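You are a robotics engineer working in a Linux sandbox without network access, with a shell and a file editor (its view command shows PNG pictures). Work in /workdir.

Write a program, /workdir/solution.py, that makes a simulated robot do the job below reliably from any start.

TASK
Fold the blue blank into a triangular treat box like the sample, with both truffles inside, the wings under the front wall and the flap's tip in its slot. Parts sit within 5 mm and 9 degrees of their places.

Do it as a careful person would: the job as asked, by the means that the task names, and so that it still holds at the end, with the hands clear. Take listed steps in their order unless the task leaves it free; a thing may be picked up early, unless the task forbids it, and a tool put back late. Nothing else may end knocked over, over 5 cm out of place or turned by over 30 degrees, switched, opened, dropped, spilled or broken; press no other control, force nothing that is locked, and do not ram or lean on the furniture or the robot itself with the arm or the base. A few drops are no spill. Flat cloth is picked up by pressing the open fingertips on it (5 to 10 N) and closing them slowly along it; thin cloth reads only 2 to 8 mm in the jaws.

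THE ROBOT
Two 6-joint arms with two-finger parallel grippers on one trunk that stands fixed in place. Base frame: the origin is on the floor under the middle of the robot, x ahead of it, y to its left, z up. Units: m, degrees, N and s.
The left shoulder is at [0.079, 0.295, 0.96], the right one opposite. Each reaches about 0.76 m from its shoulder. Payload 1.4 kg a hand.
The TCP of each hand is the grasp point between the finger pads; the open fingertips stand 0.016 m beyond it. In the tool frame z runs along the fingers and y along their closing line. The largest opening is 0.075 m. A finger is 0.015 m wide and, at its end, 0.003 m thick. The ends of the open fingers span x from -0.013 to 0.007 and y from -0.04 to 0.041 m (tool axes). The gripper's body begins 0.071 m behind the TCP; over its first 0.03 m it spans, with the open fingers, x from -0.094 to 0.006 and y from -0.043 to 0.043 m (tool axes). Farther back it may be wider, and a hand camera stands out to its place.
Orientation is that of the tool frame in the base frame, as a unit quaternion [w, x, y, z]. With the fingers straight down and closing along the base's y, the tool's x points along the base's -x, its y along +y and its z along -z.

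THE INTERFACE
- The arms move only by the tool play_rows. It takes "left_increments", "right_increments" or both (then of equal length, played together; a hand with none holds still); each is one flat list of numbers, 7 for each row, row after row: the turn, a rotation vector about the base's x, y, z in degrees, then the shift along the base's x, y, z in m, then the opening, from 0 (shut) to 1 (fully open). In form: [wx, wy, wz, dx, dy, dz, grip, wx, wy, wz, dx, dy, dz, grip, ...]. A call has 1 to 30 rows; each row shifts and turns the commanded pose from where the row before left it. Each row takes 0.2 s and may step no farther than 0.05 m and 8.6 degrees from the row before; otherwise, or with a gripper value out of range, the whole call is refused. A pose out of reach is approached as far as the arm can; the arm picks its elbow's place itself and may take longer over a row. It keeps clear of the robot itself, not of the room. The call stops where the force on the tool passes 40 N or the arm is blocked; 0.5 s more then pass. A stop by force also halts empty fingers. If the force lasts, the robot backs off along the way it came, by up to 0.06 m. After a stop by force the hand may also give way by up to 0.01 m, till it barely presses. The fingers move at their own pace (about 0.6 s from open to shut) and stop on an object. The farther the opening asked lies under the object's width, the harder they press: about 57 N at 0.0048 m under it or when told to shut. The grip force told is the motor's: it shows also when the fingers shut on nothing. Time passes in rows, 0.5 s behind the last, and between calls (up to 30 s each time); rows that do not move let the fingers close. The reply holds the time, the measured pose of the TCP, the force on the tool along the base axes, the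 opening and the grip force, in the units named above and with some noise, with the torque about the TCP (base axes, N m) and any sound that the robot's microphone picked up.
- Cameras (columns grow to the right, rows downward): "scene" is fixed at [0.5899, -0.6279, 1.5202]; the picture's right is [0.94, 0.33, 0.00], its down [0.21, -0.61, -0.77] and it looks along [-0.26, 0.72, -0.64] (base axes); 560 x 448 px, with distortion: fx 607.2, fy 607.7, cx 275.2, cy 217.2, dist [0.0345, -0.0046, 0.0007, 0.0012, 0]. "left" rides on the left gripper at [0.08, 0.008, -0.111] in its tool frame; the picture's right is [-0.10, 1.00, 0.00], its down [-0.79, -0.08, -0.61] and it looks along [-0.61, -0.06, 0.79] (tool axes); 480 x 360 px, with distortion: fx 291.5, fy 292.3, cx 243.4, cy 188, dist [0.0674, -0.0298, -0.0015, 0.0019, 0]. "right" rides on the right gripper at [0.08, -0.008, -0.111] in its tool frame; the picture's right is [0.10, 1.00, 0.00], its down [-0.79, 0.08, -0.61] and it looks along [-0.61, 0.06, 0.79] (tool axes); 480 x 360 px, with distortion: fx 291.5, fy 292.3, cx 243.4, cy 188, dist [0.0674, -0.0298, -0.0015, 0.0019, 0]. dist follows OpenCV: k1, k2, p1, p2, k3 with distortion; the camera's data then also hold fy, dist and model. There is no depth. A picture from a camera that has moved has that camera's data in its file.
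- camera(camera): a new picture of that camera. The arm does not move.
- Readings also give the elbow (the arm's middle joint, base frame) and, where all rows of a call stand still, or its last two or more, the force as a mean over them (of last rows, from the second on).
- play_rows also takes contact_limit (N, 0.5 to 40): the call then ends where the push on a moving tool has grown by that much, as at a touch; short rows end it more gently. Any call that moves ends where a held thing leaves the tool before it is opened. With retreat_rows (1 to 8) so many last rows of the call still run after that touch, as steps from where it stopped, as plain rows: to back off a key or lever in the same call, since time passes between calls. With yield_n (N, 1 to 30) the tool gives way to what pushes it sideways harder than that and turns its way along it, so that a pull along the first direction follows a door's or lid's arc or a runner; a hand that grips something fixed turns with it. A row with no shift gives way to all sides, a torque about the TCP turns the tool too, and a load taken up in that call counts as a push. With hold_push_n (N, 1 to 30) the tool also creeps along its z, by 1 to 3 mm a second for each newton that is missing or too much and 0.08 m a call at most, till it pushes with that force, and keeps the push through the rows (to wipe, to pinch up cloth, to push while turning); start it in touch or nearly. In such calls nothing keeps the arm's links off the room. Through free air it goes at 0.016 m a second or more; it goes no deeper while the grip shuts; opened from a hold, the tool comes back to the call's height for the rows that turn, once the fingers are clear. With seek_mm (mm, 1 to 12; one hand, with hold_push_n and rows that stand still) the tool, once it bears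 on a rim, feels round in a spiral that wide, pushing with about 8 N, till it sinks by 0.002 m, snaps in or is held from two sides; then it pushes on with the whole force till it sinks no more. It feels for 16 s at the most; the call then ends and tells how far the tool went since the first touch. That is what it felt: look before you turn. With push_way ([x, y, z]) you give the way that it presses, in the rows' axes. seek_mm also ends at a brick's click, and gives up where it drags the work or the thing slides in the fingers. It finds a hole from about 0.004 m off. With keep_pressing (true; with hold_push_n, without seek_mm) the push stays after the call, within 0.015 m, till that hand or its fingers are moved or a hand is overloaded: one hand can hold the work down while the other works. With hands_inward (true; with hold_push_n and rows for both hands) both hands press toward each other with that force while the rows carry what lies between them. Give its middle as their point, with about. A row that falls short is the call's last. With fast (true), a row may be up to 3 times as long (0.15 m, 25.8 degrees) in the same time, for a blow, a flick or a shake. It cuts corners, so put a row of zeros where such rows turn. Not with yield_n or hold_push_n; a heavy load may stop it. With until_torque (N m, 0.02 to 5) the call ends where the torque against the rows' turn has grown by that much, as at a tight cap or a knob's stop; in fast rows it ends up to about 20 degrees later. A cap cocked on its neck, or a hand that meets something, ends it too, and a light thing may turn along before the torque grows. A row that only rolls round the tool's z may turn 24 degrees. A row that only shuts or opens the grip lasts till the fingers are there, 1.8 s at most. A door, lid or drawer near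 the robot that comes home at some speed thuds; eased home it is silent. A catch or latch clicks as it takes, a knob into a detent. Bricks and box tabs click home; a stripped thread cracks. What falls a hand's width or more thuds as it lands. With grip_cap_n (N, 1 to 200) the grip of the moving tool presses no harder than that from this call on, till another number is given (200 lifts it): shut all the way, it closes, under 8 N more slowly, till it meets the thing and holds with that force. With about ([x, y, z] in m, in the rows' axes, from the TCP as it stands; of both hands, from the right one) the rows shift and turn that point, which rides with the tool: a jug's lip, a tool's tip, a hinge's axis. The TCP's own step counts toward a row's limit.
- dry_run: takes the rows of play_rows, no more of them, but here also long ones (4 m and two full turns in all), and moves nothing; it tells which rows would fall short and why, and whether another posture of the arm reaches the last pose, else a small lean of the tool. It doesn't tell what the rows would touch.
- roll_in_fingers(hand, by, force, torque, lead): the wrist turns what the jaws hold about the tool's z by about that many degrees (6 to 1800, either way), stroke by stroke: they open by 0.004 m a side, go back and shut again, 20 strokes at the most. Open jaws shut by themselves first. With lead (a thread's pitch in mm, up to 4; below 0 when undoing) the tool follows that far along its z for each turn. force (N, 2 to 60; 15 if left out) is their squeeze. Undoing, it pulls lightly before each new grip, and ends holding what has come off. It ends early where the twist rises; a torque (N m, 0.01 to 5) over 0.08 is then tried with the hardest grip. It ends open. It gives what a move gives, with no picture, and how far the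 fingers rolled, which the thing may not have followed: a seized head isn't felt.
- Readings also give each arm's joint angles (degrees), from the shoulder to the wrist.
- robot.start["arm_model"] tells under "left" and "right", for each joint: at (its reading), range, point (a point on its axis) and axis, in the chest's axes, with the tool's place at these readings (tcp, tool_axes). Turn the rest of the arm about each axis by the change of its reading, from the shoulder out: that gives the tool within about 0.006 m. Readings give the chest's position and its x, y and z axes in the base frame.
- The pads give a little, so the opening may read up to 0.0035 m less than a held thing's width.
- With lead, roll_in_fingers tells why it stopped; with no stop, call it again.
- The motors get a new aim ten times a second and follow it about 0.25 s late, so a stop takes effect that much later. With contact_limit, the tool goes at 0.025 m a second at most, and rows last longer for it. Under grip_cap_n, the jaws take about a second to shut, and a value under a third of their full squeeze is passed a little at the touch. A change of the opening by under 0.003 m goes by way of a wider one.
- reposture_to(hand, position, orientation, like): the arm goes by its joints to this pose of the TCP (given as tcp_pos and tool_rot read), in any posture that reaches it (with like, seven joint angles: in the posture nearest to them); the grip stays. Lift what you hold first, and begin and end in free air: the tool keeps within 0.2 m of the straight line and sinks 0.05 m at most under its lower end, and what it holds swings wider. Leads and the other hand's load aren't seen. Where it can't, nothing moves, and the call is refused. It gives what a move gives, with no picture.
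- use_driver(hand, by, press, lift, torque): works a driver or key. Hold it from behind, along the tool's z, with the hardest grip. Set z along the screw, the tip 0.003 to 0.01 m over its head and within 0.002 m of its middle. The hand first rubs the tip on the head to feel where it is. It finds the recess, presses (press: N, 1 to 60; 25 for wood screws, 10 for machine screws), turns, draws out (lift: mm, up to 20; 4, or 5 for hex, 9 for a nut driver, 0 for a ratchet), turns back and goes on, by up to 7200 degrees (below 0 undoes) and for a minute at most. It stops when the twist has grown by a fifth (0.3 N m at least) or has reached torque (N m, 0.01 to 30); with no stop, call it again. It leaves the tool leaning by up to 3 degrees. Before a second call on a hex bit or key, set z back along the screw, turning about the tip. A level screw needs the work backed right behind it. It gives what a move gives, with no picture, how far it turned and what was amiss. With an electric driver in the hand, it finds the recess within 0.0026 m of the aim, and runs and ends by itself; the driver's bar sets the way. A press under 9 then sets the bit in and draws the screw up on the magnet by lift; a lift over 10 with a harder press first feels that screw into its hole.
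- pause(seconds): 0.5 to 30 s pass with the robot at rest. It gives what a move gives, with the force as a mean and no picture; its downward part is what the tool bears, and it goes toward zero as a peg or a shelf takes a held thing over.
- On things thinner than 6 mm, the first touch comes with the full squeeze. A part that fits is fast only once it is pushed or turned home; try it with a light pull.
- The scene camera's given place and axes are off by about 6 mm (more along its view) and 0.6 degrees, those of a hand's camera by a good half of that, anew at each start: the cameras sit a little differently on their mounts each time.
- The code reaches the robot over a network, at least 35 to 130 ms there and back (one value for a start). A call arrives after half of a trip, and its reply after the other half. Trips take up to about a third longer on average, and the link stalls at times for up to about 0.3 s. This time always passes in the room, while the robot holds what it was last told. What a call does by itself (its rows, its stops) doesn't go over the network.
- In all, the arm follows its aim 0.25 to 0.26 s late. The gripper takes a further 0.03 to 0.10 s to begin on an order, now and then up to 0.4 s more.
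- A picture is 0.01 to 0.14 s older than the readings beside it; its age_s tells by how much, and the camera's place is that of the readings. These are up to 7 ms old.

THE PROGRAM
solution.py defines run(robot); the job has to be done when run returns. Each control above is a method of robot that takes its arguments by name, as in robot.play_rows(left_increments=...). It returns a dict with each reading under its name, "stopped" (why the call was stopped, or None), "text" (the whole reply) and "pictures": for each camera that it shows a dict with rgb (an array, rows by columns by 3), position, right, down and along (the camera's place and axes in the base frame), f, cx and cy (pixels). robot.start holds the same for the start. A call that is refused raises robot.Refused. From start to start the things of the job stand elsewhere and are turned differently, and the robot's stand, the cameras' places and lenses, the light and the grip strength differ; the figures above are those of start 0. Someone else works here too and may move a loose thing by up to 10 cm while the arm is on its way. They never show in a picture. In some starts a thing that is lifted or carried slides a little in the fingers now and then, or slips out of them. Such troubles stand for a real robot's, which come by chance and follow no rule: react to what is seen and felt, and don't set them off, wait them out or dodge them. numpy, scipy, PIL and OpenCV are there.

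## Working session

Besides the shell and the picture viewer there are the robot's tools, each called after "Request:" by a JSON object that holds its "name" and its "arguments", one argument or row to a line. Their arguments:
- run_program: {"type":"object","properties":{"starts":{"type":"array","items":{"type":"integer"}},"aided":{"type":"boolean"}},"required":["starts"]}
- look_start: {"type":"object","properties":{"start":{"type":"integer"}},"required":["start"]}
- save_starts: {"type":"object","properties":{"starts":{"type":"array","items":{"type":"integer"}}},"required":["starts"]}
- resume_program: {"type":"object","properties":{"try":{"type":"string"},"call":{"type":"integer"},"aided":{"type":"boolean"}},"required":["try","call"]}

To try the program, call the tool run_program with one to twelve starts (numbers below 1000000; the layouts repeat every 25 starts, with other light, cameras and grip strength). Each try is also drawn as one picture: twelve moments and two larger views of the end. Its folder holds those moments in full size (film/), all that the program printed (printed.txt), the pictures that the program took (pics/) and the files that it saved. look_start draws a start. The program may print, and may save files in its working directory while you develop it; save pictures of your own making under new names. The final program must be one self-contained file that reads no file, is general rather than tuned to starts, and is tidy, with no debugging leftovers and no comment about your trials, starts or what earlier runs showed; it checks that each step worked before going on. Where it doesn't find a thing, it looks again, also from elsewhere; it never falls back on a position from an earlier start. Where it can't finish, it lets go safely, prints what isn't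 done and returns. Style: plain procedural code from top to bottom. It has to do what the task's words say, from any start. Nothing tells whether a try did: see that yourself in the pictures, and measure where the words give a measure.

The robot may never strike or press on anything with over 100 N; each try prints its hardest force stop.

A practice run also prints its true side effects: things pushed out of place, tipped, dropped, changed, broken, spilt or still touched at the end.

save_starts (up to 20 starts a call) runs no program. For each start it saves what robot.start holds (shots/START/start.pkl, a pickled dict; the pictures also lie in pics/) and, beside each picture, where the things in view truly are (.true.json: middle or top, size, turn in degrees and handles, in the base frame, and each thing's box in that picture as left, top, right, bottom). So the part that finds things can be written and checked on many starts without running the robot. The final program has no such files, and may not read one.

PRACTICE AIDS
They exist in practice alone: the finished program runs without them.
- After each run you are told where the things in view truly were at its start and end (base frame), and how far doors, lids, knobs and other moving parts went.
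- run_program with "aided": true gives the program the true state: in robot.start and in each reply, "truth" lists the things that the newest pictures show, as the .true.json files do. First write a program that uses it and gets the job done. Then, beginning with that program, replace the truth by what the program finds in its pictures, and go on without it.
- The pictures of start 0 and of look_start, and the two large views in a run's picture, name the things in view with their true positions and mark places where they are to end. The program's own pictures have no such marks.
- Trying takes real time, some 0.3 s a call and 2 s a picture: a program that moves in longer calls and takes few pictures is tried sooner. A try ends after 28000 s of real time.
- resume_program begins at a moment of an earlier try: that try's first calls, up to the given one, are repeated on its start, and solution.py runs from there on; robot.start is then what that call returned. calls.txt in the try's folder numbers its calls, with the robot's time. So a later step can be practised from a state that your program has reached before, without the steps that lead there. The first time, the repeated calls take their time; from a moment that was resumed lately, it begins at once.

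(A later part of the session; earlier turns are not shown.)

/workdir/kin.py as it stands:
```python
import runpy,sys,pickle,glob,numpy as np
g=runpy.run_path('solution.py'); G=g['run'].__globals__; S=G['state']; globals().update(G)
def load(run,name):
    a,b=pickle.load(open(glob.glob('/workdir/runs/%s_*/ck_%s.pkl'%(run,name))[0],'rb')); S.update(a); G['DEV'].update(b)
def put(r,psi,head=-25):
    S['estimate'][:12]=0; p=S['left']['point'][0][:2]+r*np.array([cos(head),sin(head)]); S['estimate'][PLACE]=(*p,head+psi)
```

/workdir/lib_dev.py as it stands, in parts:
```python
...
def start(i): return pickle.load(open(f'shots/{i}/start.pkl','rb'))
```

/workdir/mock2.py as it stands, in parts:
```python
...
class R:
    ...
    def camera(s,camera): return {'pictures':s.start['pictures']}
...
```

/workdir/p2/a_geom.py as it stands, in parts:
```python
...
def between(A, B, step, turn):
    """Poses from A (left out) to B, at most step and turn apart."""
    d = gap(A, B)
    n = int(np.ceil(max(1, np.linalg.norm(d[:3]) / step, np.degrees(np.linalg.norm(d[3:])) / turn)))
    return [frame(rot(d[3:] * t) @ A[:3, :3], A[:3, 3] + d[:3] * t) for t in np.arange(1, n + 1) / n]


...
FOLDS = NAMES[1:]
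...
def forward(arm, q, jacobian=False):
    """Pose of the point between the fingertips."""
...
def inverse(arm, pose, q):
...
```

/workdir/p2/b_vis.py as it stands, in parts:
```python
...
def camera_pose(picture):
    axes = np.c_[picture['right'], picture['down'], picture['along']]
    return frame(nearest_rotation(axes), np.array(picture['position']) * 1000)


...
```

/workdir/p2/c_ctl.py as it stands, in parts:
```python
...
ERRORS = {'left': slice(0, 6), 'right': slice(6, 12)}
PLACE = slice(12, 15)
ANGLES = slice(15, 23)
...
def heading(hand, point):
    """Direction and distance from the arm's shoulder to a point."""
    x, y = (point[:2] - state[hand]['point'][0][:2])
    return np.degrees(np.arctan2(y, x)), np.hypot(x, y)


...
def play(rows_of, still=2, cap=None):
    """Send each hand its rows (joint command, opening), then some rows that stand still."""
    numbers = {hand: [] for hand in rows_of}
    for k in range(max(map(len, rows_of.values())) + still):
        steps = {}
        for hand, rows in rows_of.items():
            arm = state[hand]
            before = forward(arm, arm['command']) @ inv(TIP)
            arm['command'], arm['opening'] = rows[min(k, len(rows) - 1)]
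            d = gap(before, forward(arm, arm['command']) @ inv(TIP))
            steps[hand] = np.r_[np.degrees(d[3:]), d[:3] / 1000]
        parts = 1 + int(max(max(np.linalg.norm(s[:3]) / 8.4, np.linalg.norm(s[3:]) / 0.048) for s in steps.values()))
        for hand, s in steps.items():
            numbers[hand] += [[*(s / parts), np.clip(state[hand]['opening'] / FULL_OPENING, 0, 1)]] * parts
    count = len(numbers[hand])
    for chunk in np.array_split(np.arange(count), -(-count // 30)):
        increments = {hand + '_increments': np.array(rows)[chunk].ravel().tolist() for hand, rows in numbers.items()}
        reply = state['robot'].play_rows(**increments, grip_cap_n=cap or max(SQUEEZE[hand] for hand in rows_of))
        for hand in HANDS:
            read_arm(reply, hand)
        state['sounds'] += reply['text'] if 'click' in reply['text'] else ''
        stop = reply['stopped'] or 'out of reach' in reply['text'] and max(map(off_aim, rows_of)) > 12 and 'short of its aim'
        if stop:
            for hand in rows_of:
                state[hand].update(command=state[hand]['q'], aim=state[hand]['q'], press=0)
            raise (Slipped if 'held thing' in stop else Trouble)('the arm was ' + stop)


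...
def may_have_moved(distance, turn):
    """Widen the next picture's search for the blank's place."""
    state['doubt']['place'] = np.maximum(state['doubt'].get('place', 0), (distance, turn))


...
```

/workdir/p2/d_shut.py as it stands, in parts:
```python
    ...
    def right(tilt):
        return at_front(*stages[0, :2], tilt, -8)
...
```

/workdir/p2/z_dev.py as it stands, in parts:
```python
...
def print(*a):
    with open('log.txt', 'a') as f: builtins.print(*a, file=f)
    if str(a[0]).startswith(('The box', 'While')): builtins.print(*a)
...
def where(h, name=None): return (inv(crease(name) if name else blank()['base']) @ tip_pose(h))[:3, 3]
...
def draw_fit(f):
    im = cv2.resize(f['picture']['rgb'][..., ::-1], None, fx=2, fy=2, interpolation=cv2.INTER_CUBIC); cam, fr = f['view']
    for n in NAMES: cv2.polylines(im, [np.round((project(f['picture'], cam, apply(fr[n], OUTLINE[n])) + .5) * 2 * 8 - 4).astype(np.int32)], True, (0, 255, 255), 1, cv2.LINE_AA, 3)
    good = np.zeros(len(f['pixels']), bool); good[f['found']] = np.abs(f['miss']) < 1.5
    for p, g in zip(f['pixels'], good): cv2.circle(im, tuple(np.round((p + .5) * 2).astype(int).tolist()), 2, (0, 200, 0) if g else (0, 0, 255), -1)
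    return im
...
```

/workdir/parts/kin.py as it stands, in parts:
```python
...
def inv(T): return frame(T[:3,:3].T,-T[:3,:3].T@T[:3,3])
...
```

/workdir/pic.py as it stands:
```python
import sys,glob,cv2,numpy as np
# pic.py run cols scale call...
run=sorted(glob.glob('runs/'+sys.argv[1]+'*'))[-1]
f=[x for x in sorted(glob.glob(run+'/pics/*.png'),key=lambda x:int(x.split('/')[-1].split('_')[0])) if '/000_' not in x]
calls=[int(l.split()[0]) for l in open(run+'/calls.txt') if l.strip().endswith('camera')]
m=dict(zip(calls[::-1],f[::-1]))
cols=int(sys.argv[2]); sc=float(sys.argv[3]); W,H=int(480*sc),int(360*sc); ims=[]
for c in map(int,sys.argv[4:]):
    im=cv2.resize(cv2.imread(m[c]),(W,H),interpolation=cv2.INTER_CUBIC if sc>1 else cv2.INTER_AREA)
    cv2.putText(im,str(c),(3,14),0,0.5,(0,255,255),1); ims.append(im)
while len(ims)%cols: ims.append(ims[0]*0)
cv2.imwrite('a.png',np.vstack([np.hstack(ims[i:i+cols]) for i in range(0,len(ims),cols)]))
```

Request:
{"name": "resume_program", "arguments": {
  "try": "runs/086_start102",
  "call": 470,
  "aided": true
}}

```text
start 102: the program ran to its end; ended at 835 s after 3 calls; force stops 0; side effects: wedge front is still touched; picture: runs/087_start102/film.png
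truly, at the start (base frame, m): blue box blank middle [0.497, 0.161, 0.751], turned -24.0 degrees; gold truffle middle [0.423, -0.058, 0.764], turned -75.0 degrees; gold truffle middle [0.436, -0.099, 0.764], turned -81.0 degrees; ruler middle [0.42, -0.48, 0.751], turned -10.0 degrees; blue box blank left wing middle [0.411, 0.171, 0.751], turned to 0.0 degrees (shut 90.0, open 0.0); blue box blank left end middle [0.434, 0.189, 0.751], turned to 0.0 degrees (shut 90.0, open 0.0); blue box blank front middle [0.469, 0.098, 0.751], turned to 0.0 degrees (shut 120.0, open 0.0); blue box blank back middle [0.526, 0.226, 0.751], turned to 0.0 degrees (shut 120.0, open 0.0); blue box blank right end middle [0.56, 0.133, 0.751], turned to 0.0 degrees (shut 90.0, open 0.0); truffle dish middle [0.432, -0.071, 0.754], turned -81.0 degrees; blue box blank right wing middle [0.562, 0.103, 0.751], turned to 0.0 degrees (shut 90.0, open 0.0); blue box blank flap middle [0.548, 0.274, 0.751], turned to 0.0 degrees (shut 120.0, open 0.0); kitchen scale tare button middle [0.604, -0.515, 0.769], slid to -0.0 (shut 0.0, open 0.002); blue box blank tip middle [0.561, 0.303, 0.751], turned to 0.0 degrees (shut 90.0, open 0.0); base of the mint box middle [0.673, 0.193, 0.774], turned to -0.0 degrees (shut 0.0, open 19.0)
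truly, at the end (base frame, m): blue box blank middle [0.461, 0.15, 0.751], turned -35.0 degrees; gold truffle middle [0.458, 0.17, 0.761], turned -52.0 degrees; gold truffle middle [0.475, 0.14, 0.761], turned -19.0 degrees; blue box blank tip middle [0.52, 0.232, 0.846], turned to 96.9 degrees (shut 90.0, open 0.0); blue box blank front middle [0.423, 0.097, 0.766], turned to 26.5 degrees (shut 120.0, open 0.0); blue box blank flap middle [0.512, 0.222, 0.822], turned to -1.1 degrees (shut 120.0, open 0.0); blue box blank right wing middle [0.481, 0.11, 0.78], turned to 64.3 degrees (shut 90.0, open 0.0); blue box blank left wing middle [0.413, 0.163, 0.78], turned to 84.6 degrees (shut 90.0, open 0.0); blue box blank back middle [0.494, 0.196, 0.78], turned to 53.6 degrees (shut 120.0, open 0.0); blue box blank right end middle [0.502, 0.122, 0.77], turned to 91.9 degrees (shut 90.0, open 0.0); blue box blank left end middle [0.417, 0.182, 0.769], turned to 75.5 degrees (shut 90.0, open 0.0); truffle dish middle [0.431, -0.071, 0.754], turned -81.0 degrees; base of the mint box middle [0.673, 0.193, 0.774], turned to -0.0 degrees (shut 0.0, open 19.0); taped front base flap of the blue box middle [0.699, 0.261, 0.77], turned to 0.1 degrees (shut 90.0, open 0.0); right side of the mint box middle [0.677, 0.158, 0.766], turned to 0.0 degrees (shut 0.0, open 19.0); back base flap of the blue box middle [0.699, 0.294, 0.754], turned to -0.1 degrees (shut 90.0, open 0.0)
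truly, parts that move: blue box blank left wing turns from 90 (shut) to 0 (open) degrees: 0 at the start, -6.9 to 158.1 on the way, 84.6 at the end; blue box blank left end turns from 90 (shut) to 0 (open) degrees: 0 at the start, 0 to 167 on the way, 75.5 at the end; blue box blank front turns from 120 (shut) to 0 (open) degrees: 0 at the start, -0.1 to 65.9 on the way, 26.5 at the end; blue box blank back turns from 120 (shut) to 0 (open) degrees: 0 at the start, 0 to 107.9 on the way, 53.6 at the end; blue box blank right end turns from 90 (shut) to 0 (open) degrees: 0 at the start, 0 to 167 on the way, 91.9 at the end; blue box blank right wing turns from 90 (shut) to 0 (open) degrees: 0 at the start, -6.7 to 121.5 on the way, 64.3 at the end; blue box blank flap turns from 120 (shut) to 0 (open) degrees: 0 at the start, -6 to 18.4 on the way, -1.1 at the end; kitchen scale tare button slides from 0 (shut) to 2 (open) mm: -0 at the start, -0 to -0 on the way, -0 at the end
left_tcp_pos [0.5321, 0.2528, 0.8404]
left_tool_rot [0.197, 0.301, 0.925, -0.127]
right_tcp_pos [0.4139, 0.0693, 0.7878]
right_tool_rot [0.3, -0.445, 0.825, 0.177]
right_ft_force [-1.3, -1.1, 0.9]
right_joint angles [43.8, 41.6, 0.0, 101.0, -2.3, 80.2, -9.3]
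right_width 0.0746
blue box blank [0.461, 0.15, 0.751] -35.0 None 0
blue box blank tip [0.52, 0.232, 0.846] None 96.9 None
blue box blank front [0.423, 0.097, 0.766] None 26.5 None
blue box blank flap [0.512, 0.222, 0.822] None -1.1 None
blue box blank right wing [0.481, 0.11, 0.78] None 64.3 None
blue box blank left wing [0.413, 0.163, 0.78] None 84.6 None
blue box blank back [0.494, 0.196, 0.78] None 53.6 None
blue box blank right end [0.502, 0.122, 0.77] None 91.9 None
blue box blank left end [0.417, 0.182, 0.769] None 75.5 None
truffle dish [0.431, -0.071, 0.754] -81.0 None 0
```

```bash
cd /workdir && cp final_v1.py solution.py && ls runs/087_start102/pics | tail -8 && python3 - <<'EOF'
import glob,cv2,numpy as np
f=sorted(glob.glob('/workdir/runs/087_start102/pics/*.png'))[-3:]
print(f)
ims=[cv2.imread(x) for x in f]
out=[]
for x,im in zip(f,ims):
    if 'scene' in x: im=cv2.resize(im[150:350,200:467],(640,480),interpolation=cv2.INTER_CUBIC)
    else: im=cv2.resize(im,(640,480),interpolation=cv2.INTER_CUBIC)
    out.append(im)
cv2.imwrite('/workdir/a.png',np.hstack(out))
EOF
```

```text
522_right.json
522_right.png
523_left.json
523_left.png
524_scene.json
524_scene.png
['/workdir/runs/087_start102/pics/522_right.png', '/workdir/runs/087_start102/pics/523_left.png', '/workdir/runs/087_start102/pics/524_scene.png']
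```

View /workdir/a.png

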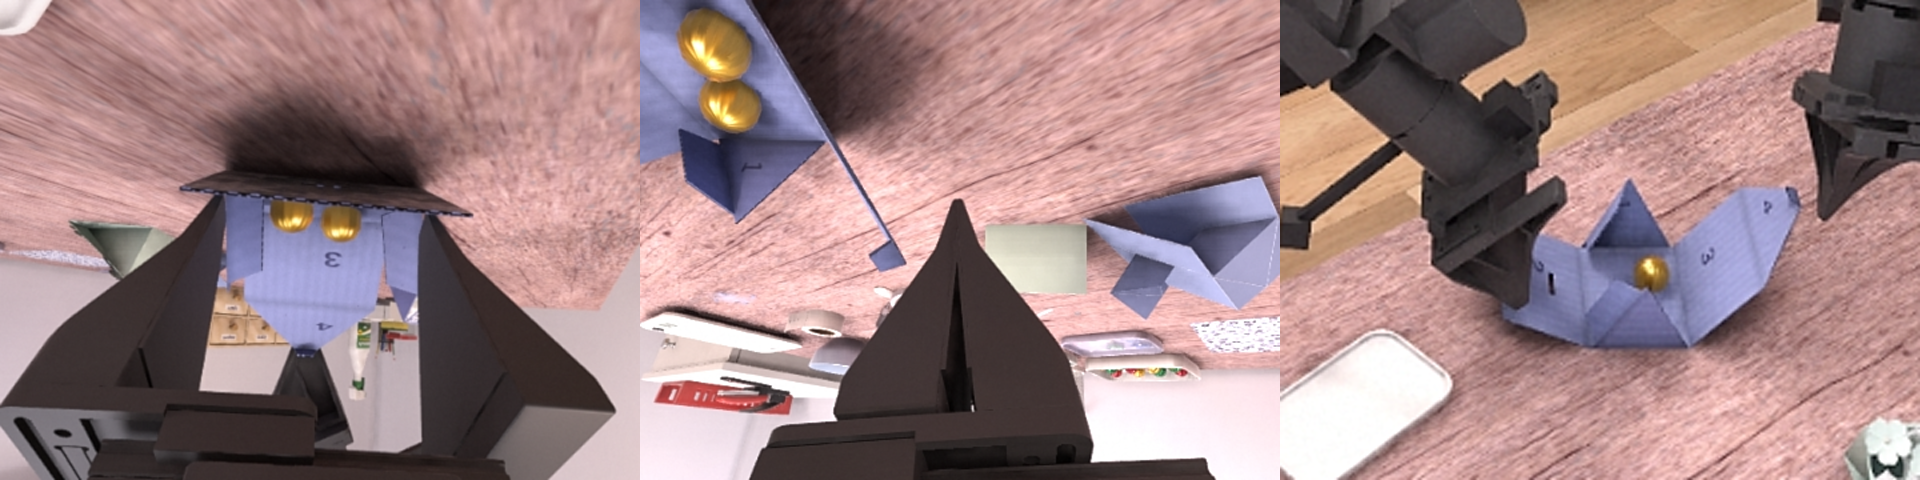

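```bash
cd /workdir && python3 - <<'EOF'
import glob
for r in ('086_start102','086_start107'):
    run='/workdir/runs/'+r
    f=[x for x in sorted(glob.glob(run+'/pics/*.png'),key=lambda x:int(x.split('/')[-1].split('_')[0])) if '/000_' not in x]
    calls=[int(l.split()[0]) for l in open(run+'/calls.txt') if l.strip().endswith('camera')]
    print(r,' '.join('%d%s'%(c,x.split('_')[-1][0]) for c,x in zip(calls,f) if c>150))
EOF
```

```text
086_start102 157l 159l 170l 172l 183l 185l 187l 197l 199l 201l 210l 212l 214l 224l 226l 228l 237l 239l 241l 251l 253l 255l 266l 268l 270l 276l 288l 289l 291l 293l 304l 305l 307l 309l 315l 327l 328l 330l 332l 342l 344l 346l 355l 357l 359l 369l 371l 374r 376r 378r 380r 382r 384r 392l 394l 406l 409r 411r 417r 423r 433r 435r 437r 442r 449r 459r 462r 465l 488l 491r 494l 522l 525r 528l 552l
086_start107 156l 158l 160l 169l 171l 173l 181l 183l 185l 194l 196l 198l 208l 210l 212l 223l 225l 227l 233l 244l 245l 247l 249l 259l 260l 262l 264l 275l 277l 279l 289l 291l 294r 296r 298r 300r 308l 315l 317l 327l 329l 332r 337l 344l 347r 355l 362l 364l 371l 373l 376r 382l 389l 391l 401l 403l 406r 414l 421l 423l 432l 434l 437r 445l 452l
```

View /workdir/runs/086_start107/film.png

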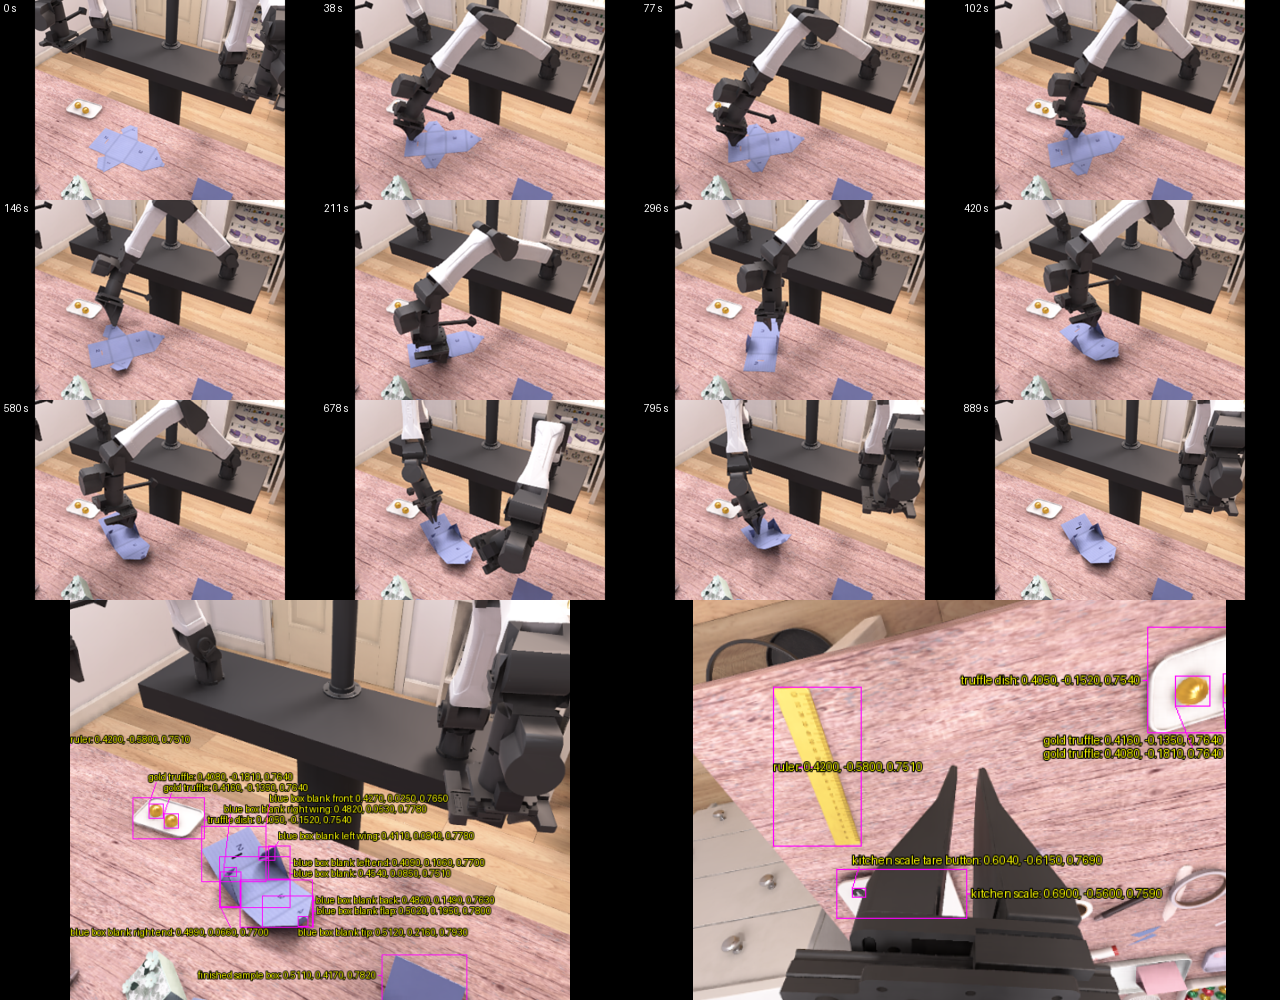

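```bash
cd /workdir && python pic.py 086_start107 4 0.8 300 308 332 337 347 355 376 382 406 414 437 445
```

```text
(no output)
```

View /workdir/a.png

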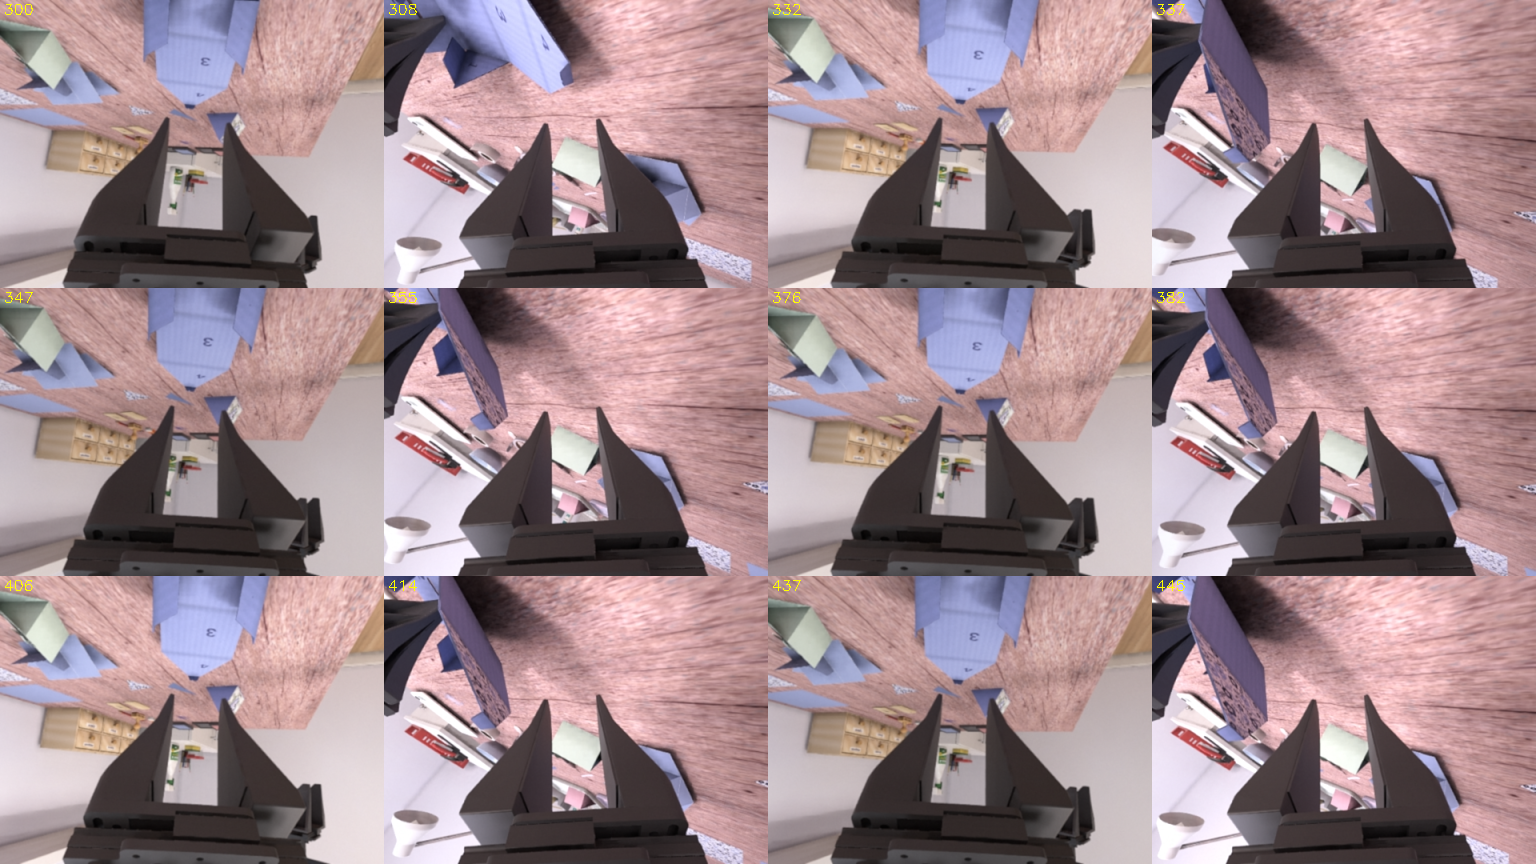

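```bash
cd /workdir && sed -n '/CHECKPOINT front/,/CHECKPOINT back/p' runs/085_start29/log.txt | cut -c1-190; echo; grep -h "pinned [0-9]* w" runs/085*/log.txt runs/081*/log.txt | cut -c1-170
```

```text
CHECKPOINT front 426
Lr 429 False   j [0. 0. 0.] [465  80 -30] T 459 72 -29  
Lr 431 True 149/154 b35.1  j [ 0.8  5.  -0.8] [454  79 -27] T 459 72 -29  
Lr 433 True 128/132 b4.9  j [-1.7 -1.1 -0.5] [456  80 -28] T 459 72 -29  
Lr 435 True 135/139 b2.3  j [ 3.5 -1.6 -2.7] [453  81 -28] T 459 72 -29  
Lr 437 True 110/111 b2.3  j [-2.6 -0.2 -0.7] [452  80 -28] T 459 72 -29  
  pinned 442 w 0.0 f 0.0 F [-1.9 -3.  11.7] tip [ -1.6 -22.2  -2.2] T 460 73 -29 
Ll 444 True 89/89 b13.7  j [-16.1  -2.8  -0.2] [461  73 -30] T 460 73 -29  
folding the back: a pose is out of the left arm's reach
Ll 451 True 142/144 b2.4  j [ 2.2 -4.5  0.2] [462  77 -30] T 458 72 -29  
Ll 453 True 119/120 b1.5  j [ 1.  2. -0.] [462  76 -30] T 458 72 -29  
  around 458 w 23.4 f 0.1 F [-5.7  2.  -0.4] tip [ -3.2 -11.6  32.5] T 458 72 -29 
  pinched 460 w 0.3 f 56.1 F [ 1.4 -1.6  0.3] tip [ -4.7 -10.8  33.2] T 460 71 -29 
Ll 464 True 114/115 b0.9  j [ 0.9  9.1 -1. ] [476  80 -27] T 471 78 -26  
Ll 466 True 166/166 b1.7  j [-0.   1.2  1.1] [475  80 -27] T 471 78 -26  
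Lr 469 True 103/104 b4.2  j [1.7 2.5 1.4] [474  80 -27] T 471 78 -26  
  pinned 474 w 0.0 f 11.0 F [-2.  -2.6 10. ] tip [ -1.3 -22.7  -0.9] T 471 78 -26 
Ll 476 True 88/88 b1.9  j [-1.5 -0.2 -0.4] [474  79 -27] T 471 78 -26  
  before 478 w 0.0 f 44.9 F [-1.   0.   2.1] tip [120.5   0.3  29.2] T 471 78 -26 
  swept 480 w 0.0 f 45.0 F [ 8.   3.9 -3.7] tip [-12.    2.1  50.2] T 472 79 -26 back=105 flap=-4 tip=100
Ll 486 True 171/173 b2.4  j [ 1.3 -4.2 -0.6] [476  81 -27] T 472 79 -26 back=53 flap=-1 tip=96 
CHECKPOINT back 486

  pinned 367 w 0.0 f 0.1 F [-3.  -4.8 12.5] tip [ -2.7 -24.1  -2.4] T 454 162 -17 
  pinned 331 w 0.0 f 0.1 F [-3.5 -3.  13. ] tip [  0.1 -21.5  -0.5] T 464 94 -26 
  pinned 339 w 0.0 f 0.0 F [-3.1 -4.1 11.1] tip [ -3.7 -25.   -3.5] T 455 172 -19 
  pinned 388 w 0.0 f 0.0 F [-6.  -5.1 12. ] tip [ -2.7 -22.6  -2.6] T 492 83 -25 
  pinned 490 w 0.0 f 0.1 F [-3.6 -4.4 11.2] tip [ -0.2 -23.7  -2.5] T 464 160 -27 
  pinned 323 w 0.8 f 0.2 F [-3.8 -4.3 12.6] tip [ -1.1 -24.2  -0.9] T 449 83 -27 
  pinned 442 w 0.0 f 0.0 F [-1.9 -3.  11.7] tip [ -1.6 -22.2  -2.2] T 460 73 -29 
  pinned 474 w 0.0 f 11.0 F [-2.  -2.6 10. ] tip [ -1.3 -22.7  -0.9] T 471 78 -26 
  pinned 366 w 0.0 f 0.1 F [-1.9 -2.4 11.3] tip [ -2.4 -23.4  -2.3] T 502 138 -26 
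  pinned 407 w 0.0 f 0.1 F [-1.  -2.  10.2] tip [ -2.6 -22.4  -2.9] T 436 196 -25 
  pinned 416 w 0.0 f 0.0 F [-3.7 -5.1 10.6] tip [ -3.  -19.7  -3.3] T 453 177 -19 
  pinned 471 w 0.0 f 28.9 F [-4.4 -5.7  9. ] tip [ -1.4 -23.8  -3. ] T 491 157 -27 
  pinned 370 w 0.0 f 0.0 F [-2.7 -3.8 12.4] tip [ -0.5 -20.2  -1.9] T 466 67 -29 
  pinned 481 w 0.0 f 29.5 F [-3.2 -3.8  9.9] tip [  1.9 -18.5  -1.8] T 497 37 -24 
  pinned 384 w 0.0 f 0.1 F [-3.9 -4.  11.8] tip [ -4.4 -22.6  -3.9] T 490 149 -25 
  pinned 376 w 0.0 f 10.3 F [-4.7 -6.1 12.7] tip [ -2.7 -21.1  -2.5] T 453 165 -25 
  pinned 395 w 0.0 f 0.3 F [-4.  -6.7 11.7] tip [ -1.  -20.6  -1.1] T 449 181 -26 
```

```bash
cd /workdir && sed -n '292,345p' runs/086_start107/calls.txt | tr '\n' '|' | sed 's/play_rows//g'; cat > solution.py <<'EOF'
import numpy as np
def run(robot):
    s = robot.start
    for k in ('right_tcp_pos','right_tool_rot','right_ft_force','right_joint angles','right_width'): print(k, s[k])
    for c in ('right','left','scene'):
        r = robot.camera(camera=c)
    for t in r['truth']:
        if 'blank' in t['name']: print(t['name'], t.get('centre'), t.get('yaw'), t.get('now'), t.get('tilt'))
EOF
```

```text
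292 533.5 s |293 539.0 s |294 539.0 s camera|295 541.6 s |296 541.6 s camera|297 544.6 s |298 544.7 s camera|299 549.3 s |300 549.4 s camera|301 553.6 s |302 554.9 s |303 556.1 s |304 557.3 s |305 558.5 s |306 560.5 s |307 564.7 s |308 564.8 s camera|309 566.6 s |310 568.2 s |311 570.0 s |312 571.6 s |313 576.9 s |314 579.7 s |315 579.8 s camera|316 585.8 s |317 585.9 s camera|318 588.8 s |319 590.0 s |320 591.1 s |321 592.4 s |322 593.6 s |323 595.6 s |324 599.4 s |325 600.8 s |326 602.2 s |327 602.3 s camera|328 606.8 s |329 606.9 s camera|330 611.3 s |331 616.5 s |332 616.6 s camera|333 620.2 s |334 621.4 s |335 623.4 s |336 626.5 s |337 626.5 s camera|338 630.7 s |339 632.4 s |340 634.2 s |341 635.9 s |342 641.1 s |343 643.8 s |344 643.9 s camera|345 650.1 s |
```

Request:
{"name": "resume_program", "arguments": {
  "try": "runs/086_start107",
  "call": 334,
  "aided": true
}}

```text
start 107: the program ran to its end; ended at 622 s after 3 calls; force stops 0; side effects: none; picture: runs/088_start107/film.png
truly, at the start (base frame, m): blue box blank middle [0.49, 0.087, 0.751], turned 3.0 degrees; gold truffle middle [0.416, -0.135, 0.764], turned 67.0 degrees; gold truffle middle [0.408, -0.181, 0.764], turned -84.0 degrees; truffle dish middle [0.405, -0.152, 0.754], turned -84.0 degrees; finished sample box middle [0.511, 0.417, 0.782], turned -90.0 degrees; blue box blank left wing middle [0.409, 0.057, 0.751], turned to 0.0 degrees (shut 90.0, open 0.0); blue box blank front middle [0.494, 0.018, 0.751], turned to 0.0 degrees (shut 120.0, open 0.0); blue box blank tip middle [0.483, 0.243, 0.751], turned to 0.0 degrees (shut 90.0, open 0.0); blue box blank left end middle [0.421, 0.084, 0.751], turned to 0.0 degrees (shut 90.0, open 0.0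); blue box blank flap middle [0.485, 0.211, 0.751], turned to 0.0 degrees (shut 120.0, open 0.0); long blue card offcut middle [0.611, 0.371, 0.75], its own corners [[0.585, 0.423, 0.75], [0.61, 0.332, 0.75], [0.636, 0.356, 0.75], [0.636, 0.356, 0.75]], 100% lying open; blue box blank back middle [0.487, 0.158, 0.751], turned to 0.0 degrees (shut 120.0, open 0.0); blue box blank right wing middle [0.574, 0.065, 0.751], turned to 0.0 degrees (shut 90.0, open 0.0); blue box blank right end middle [0.56, 0.091, 0.751], turned to 0.0 degrees (shut 90.0, open 0.0); ruler middle [0.42, -0.58, 0.751], turned -10.0 degrees
truly, at the end (base frame, m): blue box blank middle [0.463, 0.089, 0.751], turned -25.0 degrees; gold truffle middle [0.416, -0.135, 0.764], turned 67.0 degrees; gold truffle middle [0.408, -0.181, 0.764], turned -84.0 degrees; blue box blank front middle [0.435, 0.03, 0.766], turned to 26.7 degrees (shut 120.0, open 0.0); blue box blank right wing middle [0.49, 0.056, 0.778], turned to 82.0 degrees (shut 90.0, open 0.0); blue box blank left wing middle [0.42, 0.088, 0.778], turned to 82.3 degrees (shut 90.0, open 0.0); blue box blank right end middle [0.508, 0.068, 0.77], turned to 91.5 degrees (shut 90.0, open 0.0); blue box blank left end middle [0.418, 0.11, 0.77], turned to 92.6 degrees (shut 90.0, open 0.0); blue box blank back middle [0.492, 0.151, 0.763], turned to 19.4 degrees (shut 120.0, open 0.0); blue box blank flap middle [0.513, 0.197, 0.78], turned to 0.0 degrees (shut 120.0, open 0.0); blue box blank tip middle [0.523, 0.218, 0.793], turned to 92.3 degrees (shut 90.0, open 0.0); truffle dish middle [0.405, -0.152, 0.754], turned -84.0 degrees; right side of the mint box middle [0.677, 0.058, 0.766], turned to 0.0 degrees (shut 0.0, open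 19.0); base of the mint box middle [0.673, 0.093, 0.774], turned to -0.0 degrees (shut 0.0, open 19.0); right back gusset of the mint box middle [0.693, 0.048, 0.75], turned to -0.1 degrees (shut 0.0, open 90.0); front of the mint box middle [0.696, 0.071, 0.78], turned to -0.0 degrees (shut 0.0, open 19.0)
truly, parts that move: blue box blank left wing turns from 90 (shut) to 0 (open) degrees: 0 at the start, -6.4 to 155 on the way, 82.3 at the end; blue box blank front turns from 120 (shut) to 0 (open) degrees: 0 at the start, 0 to 65.8 on the way, 26.7 at the end; blue box blank tip turns from 90 (shut) to 0 (open) degrees: 0 at the start, 0 to 172 on the way, 92.3 at the end; blue box blank left end turns from 90 (shut) to 0 (open) degrees: 0 at the start, 0 to 166.9 on the way, 92.6 at the end; blue box blank flap turns from 120 (shut) to 0 (open) degrees: 0 at the start, -0.1 to 2.5 on the way, 0 at the end; blue box blank back turns from 120 (shut) to 0 (open) degrees: 0 at the start, 0 to 51.8 on the way, 19.4 at the end; blue box blank right wing turns from 90 (shut) to 0 (open) degrees: 0 at the start, -4.2 to 155.1 on the way, 82 at the end; blue box blank right end turns from 90 (shut) to 0 (open) degrees: 0 at the start, 0 to 166.3 on the way, 91.5 at the end
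right_tcp_pos [0.4536, 0.0433, 0.7814]
right_tool_rot [0.294, -0.495, 0.793, 0.196]
right_ft_force [-0.7, -1.1, -0.3]
right_joint angles [36.9, 45.2, 0.0, 95.6, 1.4, 71.4, -20.7]
right_width 0.0
blue box blank [0.463, 0.089, 0.751] -25.0 None 0
blue box blank front [0.435, 0.03, 0.766] None 26.7 None
blue box blank right wing [0.49, 0.056, 0.778] None 82.0 None
blue box blank left wing [0.42, 0.088, 0.778] None 82.3 None
blue box blank right end [0.508, 0.068, 0.77] None 91.5 None
blue box blank left end [0.418, 0.11, 0.77] None 92.6 None
blue box blank back [0.492, 0.151, 0.763] None 19.4 None
blue box blank flap [0.513, 0.197, 0.78] None 0.0 None
blue box blank tip [0.523, 0.218, 0.793] None 92.3 None
```

```bash
cd /workdir && cp solution.py probe.py && cp final_v1.py solution.py && cat > three.py <<'EOF'
import glob,cv2,numpy as np,sys
run=sorted(glob.glob('/workdir/runs/'+sys.argv[1]+'*'))[-1]
f=sorted(glob.glob(run+'/pics/*.png'),key=lambda x:int(x.split('/')[-1].split('_')[0]))[-3:]
out=[]
for x in f:
    im=cv2.imread(x)
    if 'scene' in x: im=im[130:370,120:440]
    out.append(cv2.resize(im,(560,420),interpolation=cv2.INTER_CUBIC))
cv2.imwrite('/workdir/a.png',np.hstack(out))
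EOF
python3 three.py 088
```

```text
(no output)
```

View /workdir/a.png

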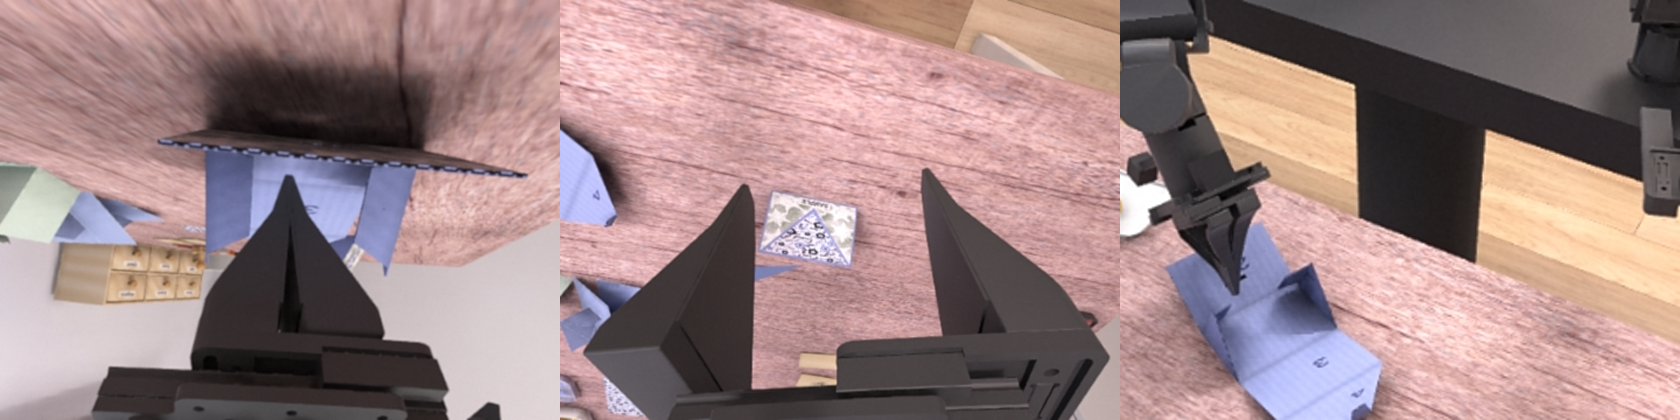

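Request:
{"name": "save_starts", "arguments": {
  "starts": [102,107]
}}

```text
shots/102: start.pkl, pics/000_scene.true.json, pics/000_right.true.json, pics/000_left.true.json
shots/107: start.pkl, pics/000_scene.true.json, pics/000_right.true.json, pics/000_left.true.json
```

```bash
cd /workdir && cat lib_dev.py | head -30; cat runs/086_start107/pics/$(ls runs/086_start107/pics | grep right.json | sed -n 3p); cat relook.py | head -30
```

```text
import pickle,json,numpy as np,glob
def truth(i):
    T=[]
    for c in ['scene','left','right']:
        for t in json.load(open(f'shots/{i}/pics/000_{c}.true.json'))['things']:
            t=dict(t); t.pop('box',None)
            if t not in T: T.append(t)
    return T
def start(i): return pickle.load(open(f'shots/{i}/start.pkl','rb'))
{"position": [0.4228, -0.0873, 0.9294], "right": [-0.8727, 0.4452, 0.2009], "down": [0.3711, 0.337, 0.8653], "along": [0.3175, 0.8296, -0.4593], "f": 291.5, "cx": 243.4, "cy": 188.0, "fy": 292.3, "dist": [0.0674, -0.0298, -0.0015, 0.0019, 0], "model": "radial", "age_s": 0.023}# relook.py run call... : refit saved looks offline
from kin import *
import gzip,time,os
ims=[]
for c in sys.argv[1:]:
    f=glob.glob('runs/%s_*/look_%03d.pkl'%(c.split('/')[0],int(c.split('/')[1])))[0]
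    hand,before,pic,truth=pickle.load(gzip.open(f)); S.clear(); S.update(before); G['DEV']['truth']=truth; G['DEV']['shown']={}
    if os.environ.get('WIDE'): S['doubt']={**S['doubt'],**{k:10 for k in FOLDS if k!='tip'}}
    class R:
        def camera(s,camera): return {'pictures':pic}
    S['robot']=R(); t=time.time(); ok=G['_look'](hand); fits=S.pop('fits',[])
    print(c,ok,['%d/%d'%(f['matched'].sum(),f['shown'].sum()) for f in fits],'%.1fs'%(time.time()-t),S['estimate'][12:],tr(),'ERR',errs())
    if fits: ims.append(draw_fit(([f for f in fits if f['x'] is S['estimate']] or fits)[-1]))
if len(ims)>3: ims+=[ims[0]*0]*(len(ims)%2); im=np.vstack([np.hstack(ims[:len(ims)//2]),np.hstack(ims[len(ims)//2:])])
else: im=np.hstack(ims)
k=min(.75,1500/im.shape[1]); cv2.imwrite('a.png',cv2.resize(im,None,fx=k,fy=k,interpolation=cv2.INTER_AREA))
```

```bash
cd /workdir && cat kin.py | head -20; cat > rp.py <<'EOF'
"""offline replay helpers for pictures of a final-build run"""
import runpy,glob,json,cv2,numpy as np,subprocess,sys
from lib_dev import start
src=''.join(open('/workdir/p2/%s.py'%n).read()+'\n' for n in 'a_geom b_vis c_ctl d_fold d_shut d_fill e_job z_dev'.split())
G={}; exec(compile(src,'dev','exec'),G); S=G['state']; G['print']=print
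globals().update({k:v for k,v in G.items() if k not in('__builtins__','print','run')})
def pics(run):
    run=sorted(glob.glob('/workdir/runs/'+run+'*'))[-1]
    f=[x for x in sorted(glob.glob(run+'/pics/*.png'),key=lambda x:int(x.split('/')[-1].split('_')[0])) if '/000_' not in x]
    calls=[int(l.split()[0]) for l in open(run+'/calls.txt') if l.strip().endswith('camera')]
    return dict(zip(calls[::-1],f[::-1]))
def load(f):
    p=json.load(open(f[:-3]+'json')); p['rgb']=cv2.imread(f)[...,::-1].copy(); return p
class R:
    def __init__(s,i): s.start=start(i)
    def camera(s,camera): return {'pictures':{camera:s.pic}}
def setup(i):
    r=R(i); S.clear(); G['_set_up'](r); return r
def see(r,f,width=75):
    h='left' if 'left' in f else 'right'; r.pic=load(f); a=S[h]
    pose=camera_pose(r.pic)@inv(a['mount_read'])
    q=np.radians([heading(h,pose[:3,3])[0],40,70,70,90,0])
    for p in between(forward(a,q),pose,100,15): q=inverse(a,p,q)
    a['q']=a['aim']=a['command']=q; a['width']=width; S.pop('fits',None)
    ok=G['_look'](h); fits=S.pop('fits',[]); f=([f for f in fits if f['x'] is S['estimate']] or fits or [None])[-1]
    return h,ok,f
EOF
cat > t7.py <<'EOF'
from rp import *
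P=pics('086_start107'); r=setup(107)
ang=dict(zip(FOLDS,[27,19.4,0,92,91.5,92.6,82,82]))
S['estimate'][PLACE]=(457,87,-25); S['estimate'][ANGLES]=[ang[n] for n in FOLDS]
S['covariance'][PLACE,PLACE]=np.diag([4,4,1.])**2
ims=[]
for c in (294,296,298,300,'x',332):
    if c=='x': may_have_moved(20,8); continue
    h,ok,f=see(r,P[c]); a=S[h]
    print(c,ok,'%d/%d b%.1f'%(f['matched'].sum(),f['shown'].sum(),f['blur']),'err',S['estimate'][ERRORS[h]],'place',S['estimate'][PLACE],'ang',S['estimate'][ANGLES],'q',np.degrees(a['q']),'tip',where(h)); ims.append(draw_fit(f))
print('mount',(inv(S['right']['mount_read'])@S['right']['mount'])[:3,3])
f=sorted(glob.glob('runs/088*/pics/*right.png'))[-1]
a=S['right']; pose=camera_pose(load(f))@inv(a['mount_read']); a['q']=inverse(a,pose,a['q']); print('before',where('right'))
h,ok,f=see(r,f,0)
print(ok,'%d/%d b%.1f'%(f['matched'].sum(),f['shown'].sum(),f['blur']),'err',S['estimate'][ERRORS[h]],'place',S['estimate'][PLACE],'ang',S['estimate'][ANGLES],'q',np.degrees(a['q']),'tip',where(h)); ims.append(draw_fit(f))
im=np.vstack([np.hstack(ims[:3]),np.hstack(ims[3:])]); cv2.imwrite('a.png',cv2.resize(im,None,fx=.55,fy=.55,interpolation=cv2.INTER_AREA))
EOF
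python3 t7.py
```

```text
import runpy,sys,pickle,glob,numpy as np
g=runpy.run_path('solution.py'); G=g['run'].__globals__; S=G['state']; globals().update(G)
def load(run,name):
    a,b=pickle.load(open(glob.glob('/workdir/runs/%s_*/ck_%s.pkl'%(run,name))[0],'rb')); S.update(a); G['DEV'].update(b)
def put(r,psi,head=-25):
    S['estimate'][:12]=0; p=S['left']['point'][0][:2]+r*np.array([cos(head),sin(head)]); S['estimate'][PLACE]=(*p,head+psi)
294 True 135/142 b32.7 err [ 1.1  2.5  0.2 -4.1 -0.7  0.1] place [456.2  83.6 -24.9] ang [27.1 19.6  0.  92.  91.5 92.5 82.  82. ] q [43.7 53.5 55.  51.9 89.2  0.1] tip [-16.3 -10.9  69.6]
296 True 134/153 b1.7 err [ 1.1  2.1  0.6 -3.5 -2.1 -1.1] place [456.8  81.5 -23.3] ang [27.2 19.3 -0.2 92.1 91.1 92.9 82.  82. ] q [ 33.5  55.4  50.8  57.1  68.8 -18.2] tip [ 16.7 -32.1  79.8]
298 True 151/152 b8.0 err [ 1.   2.1  0.7 -3.5 -1.2 -1.4] place [446.3  84.  -23.3] ang [32.3 19.7 -0.1 92.1 91.4 92.7 82.1 82. ] q [ 50.3  53.4  57.5  49.7 109.7  12.8] tip [-16.3 -10.4  65. ]
300 True 110/111 b9.6 err [ 1.1  2.1  0.8 -4.  -1.  -1.9] place [458.3  75.2 -22.7] ang [32.3 19.7 -0.2 92.2 91.5 92.8 82.1 82. ] q [ 36.7  25.  101.   15.2  72.8 -21.1] tip [-12.3 -48.5 115.9]
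332 True 108/108 b2.0 err [ 1.1  2.   0.8 -4.3 -1.1 -2. ] place [461.4  84.  -22.5] ang [32.3 19.5 -0.2 92.3 91.6 92.9 82.1 82. ] q [ 36.   29.4  94.   18.6  70.2 -22.5] tip [ -2.3 -39.3 118.1]
mount [ -8.4  10.1 -22.3]
before [  0.7 -24.    6. ]
True 47/53 b2.5 err [ 1.   1.9  0.5 -4.2 -1.1 -2.1] place [458.9  82.5 -22.2] ang [32.5 19.1 -0.3 92.3 91.4 92.9 82.2 82.2] q [ 36.8  45.1  95.7   1.3  71.4 -20.7] tip [  3.7 -20.9   7.8]
```

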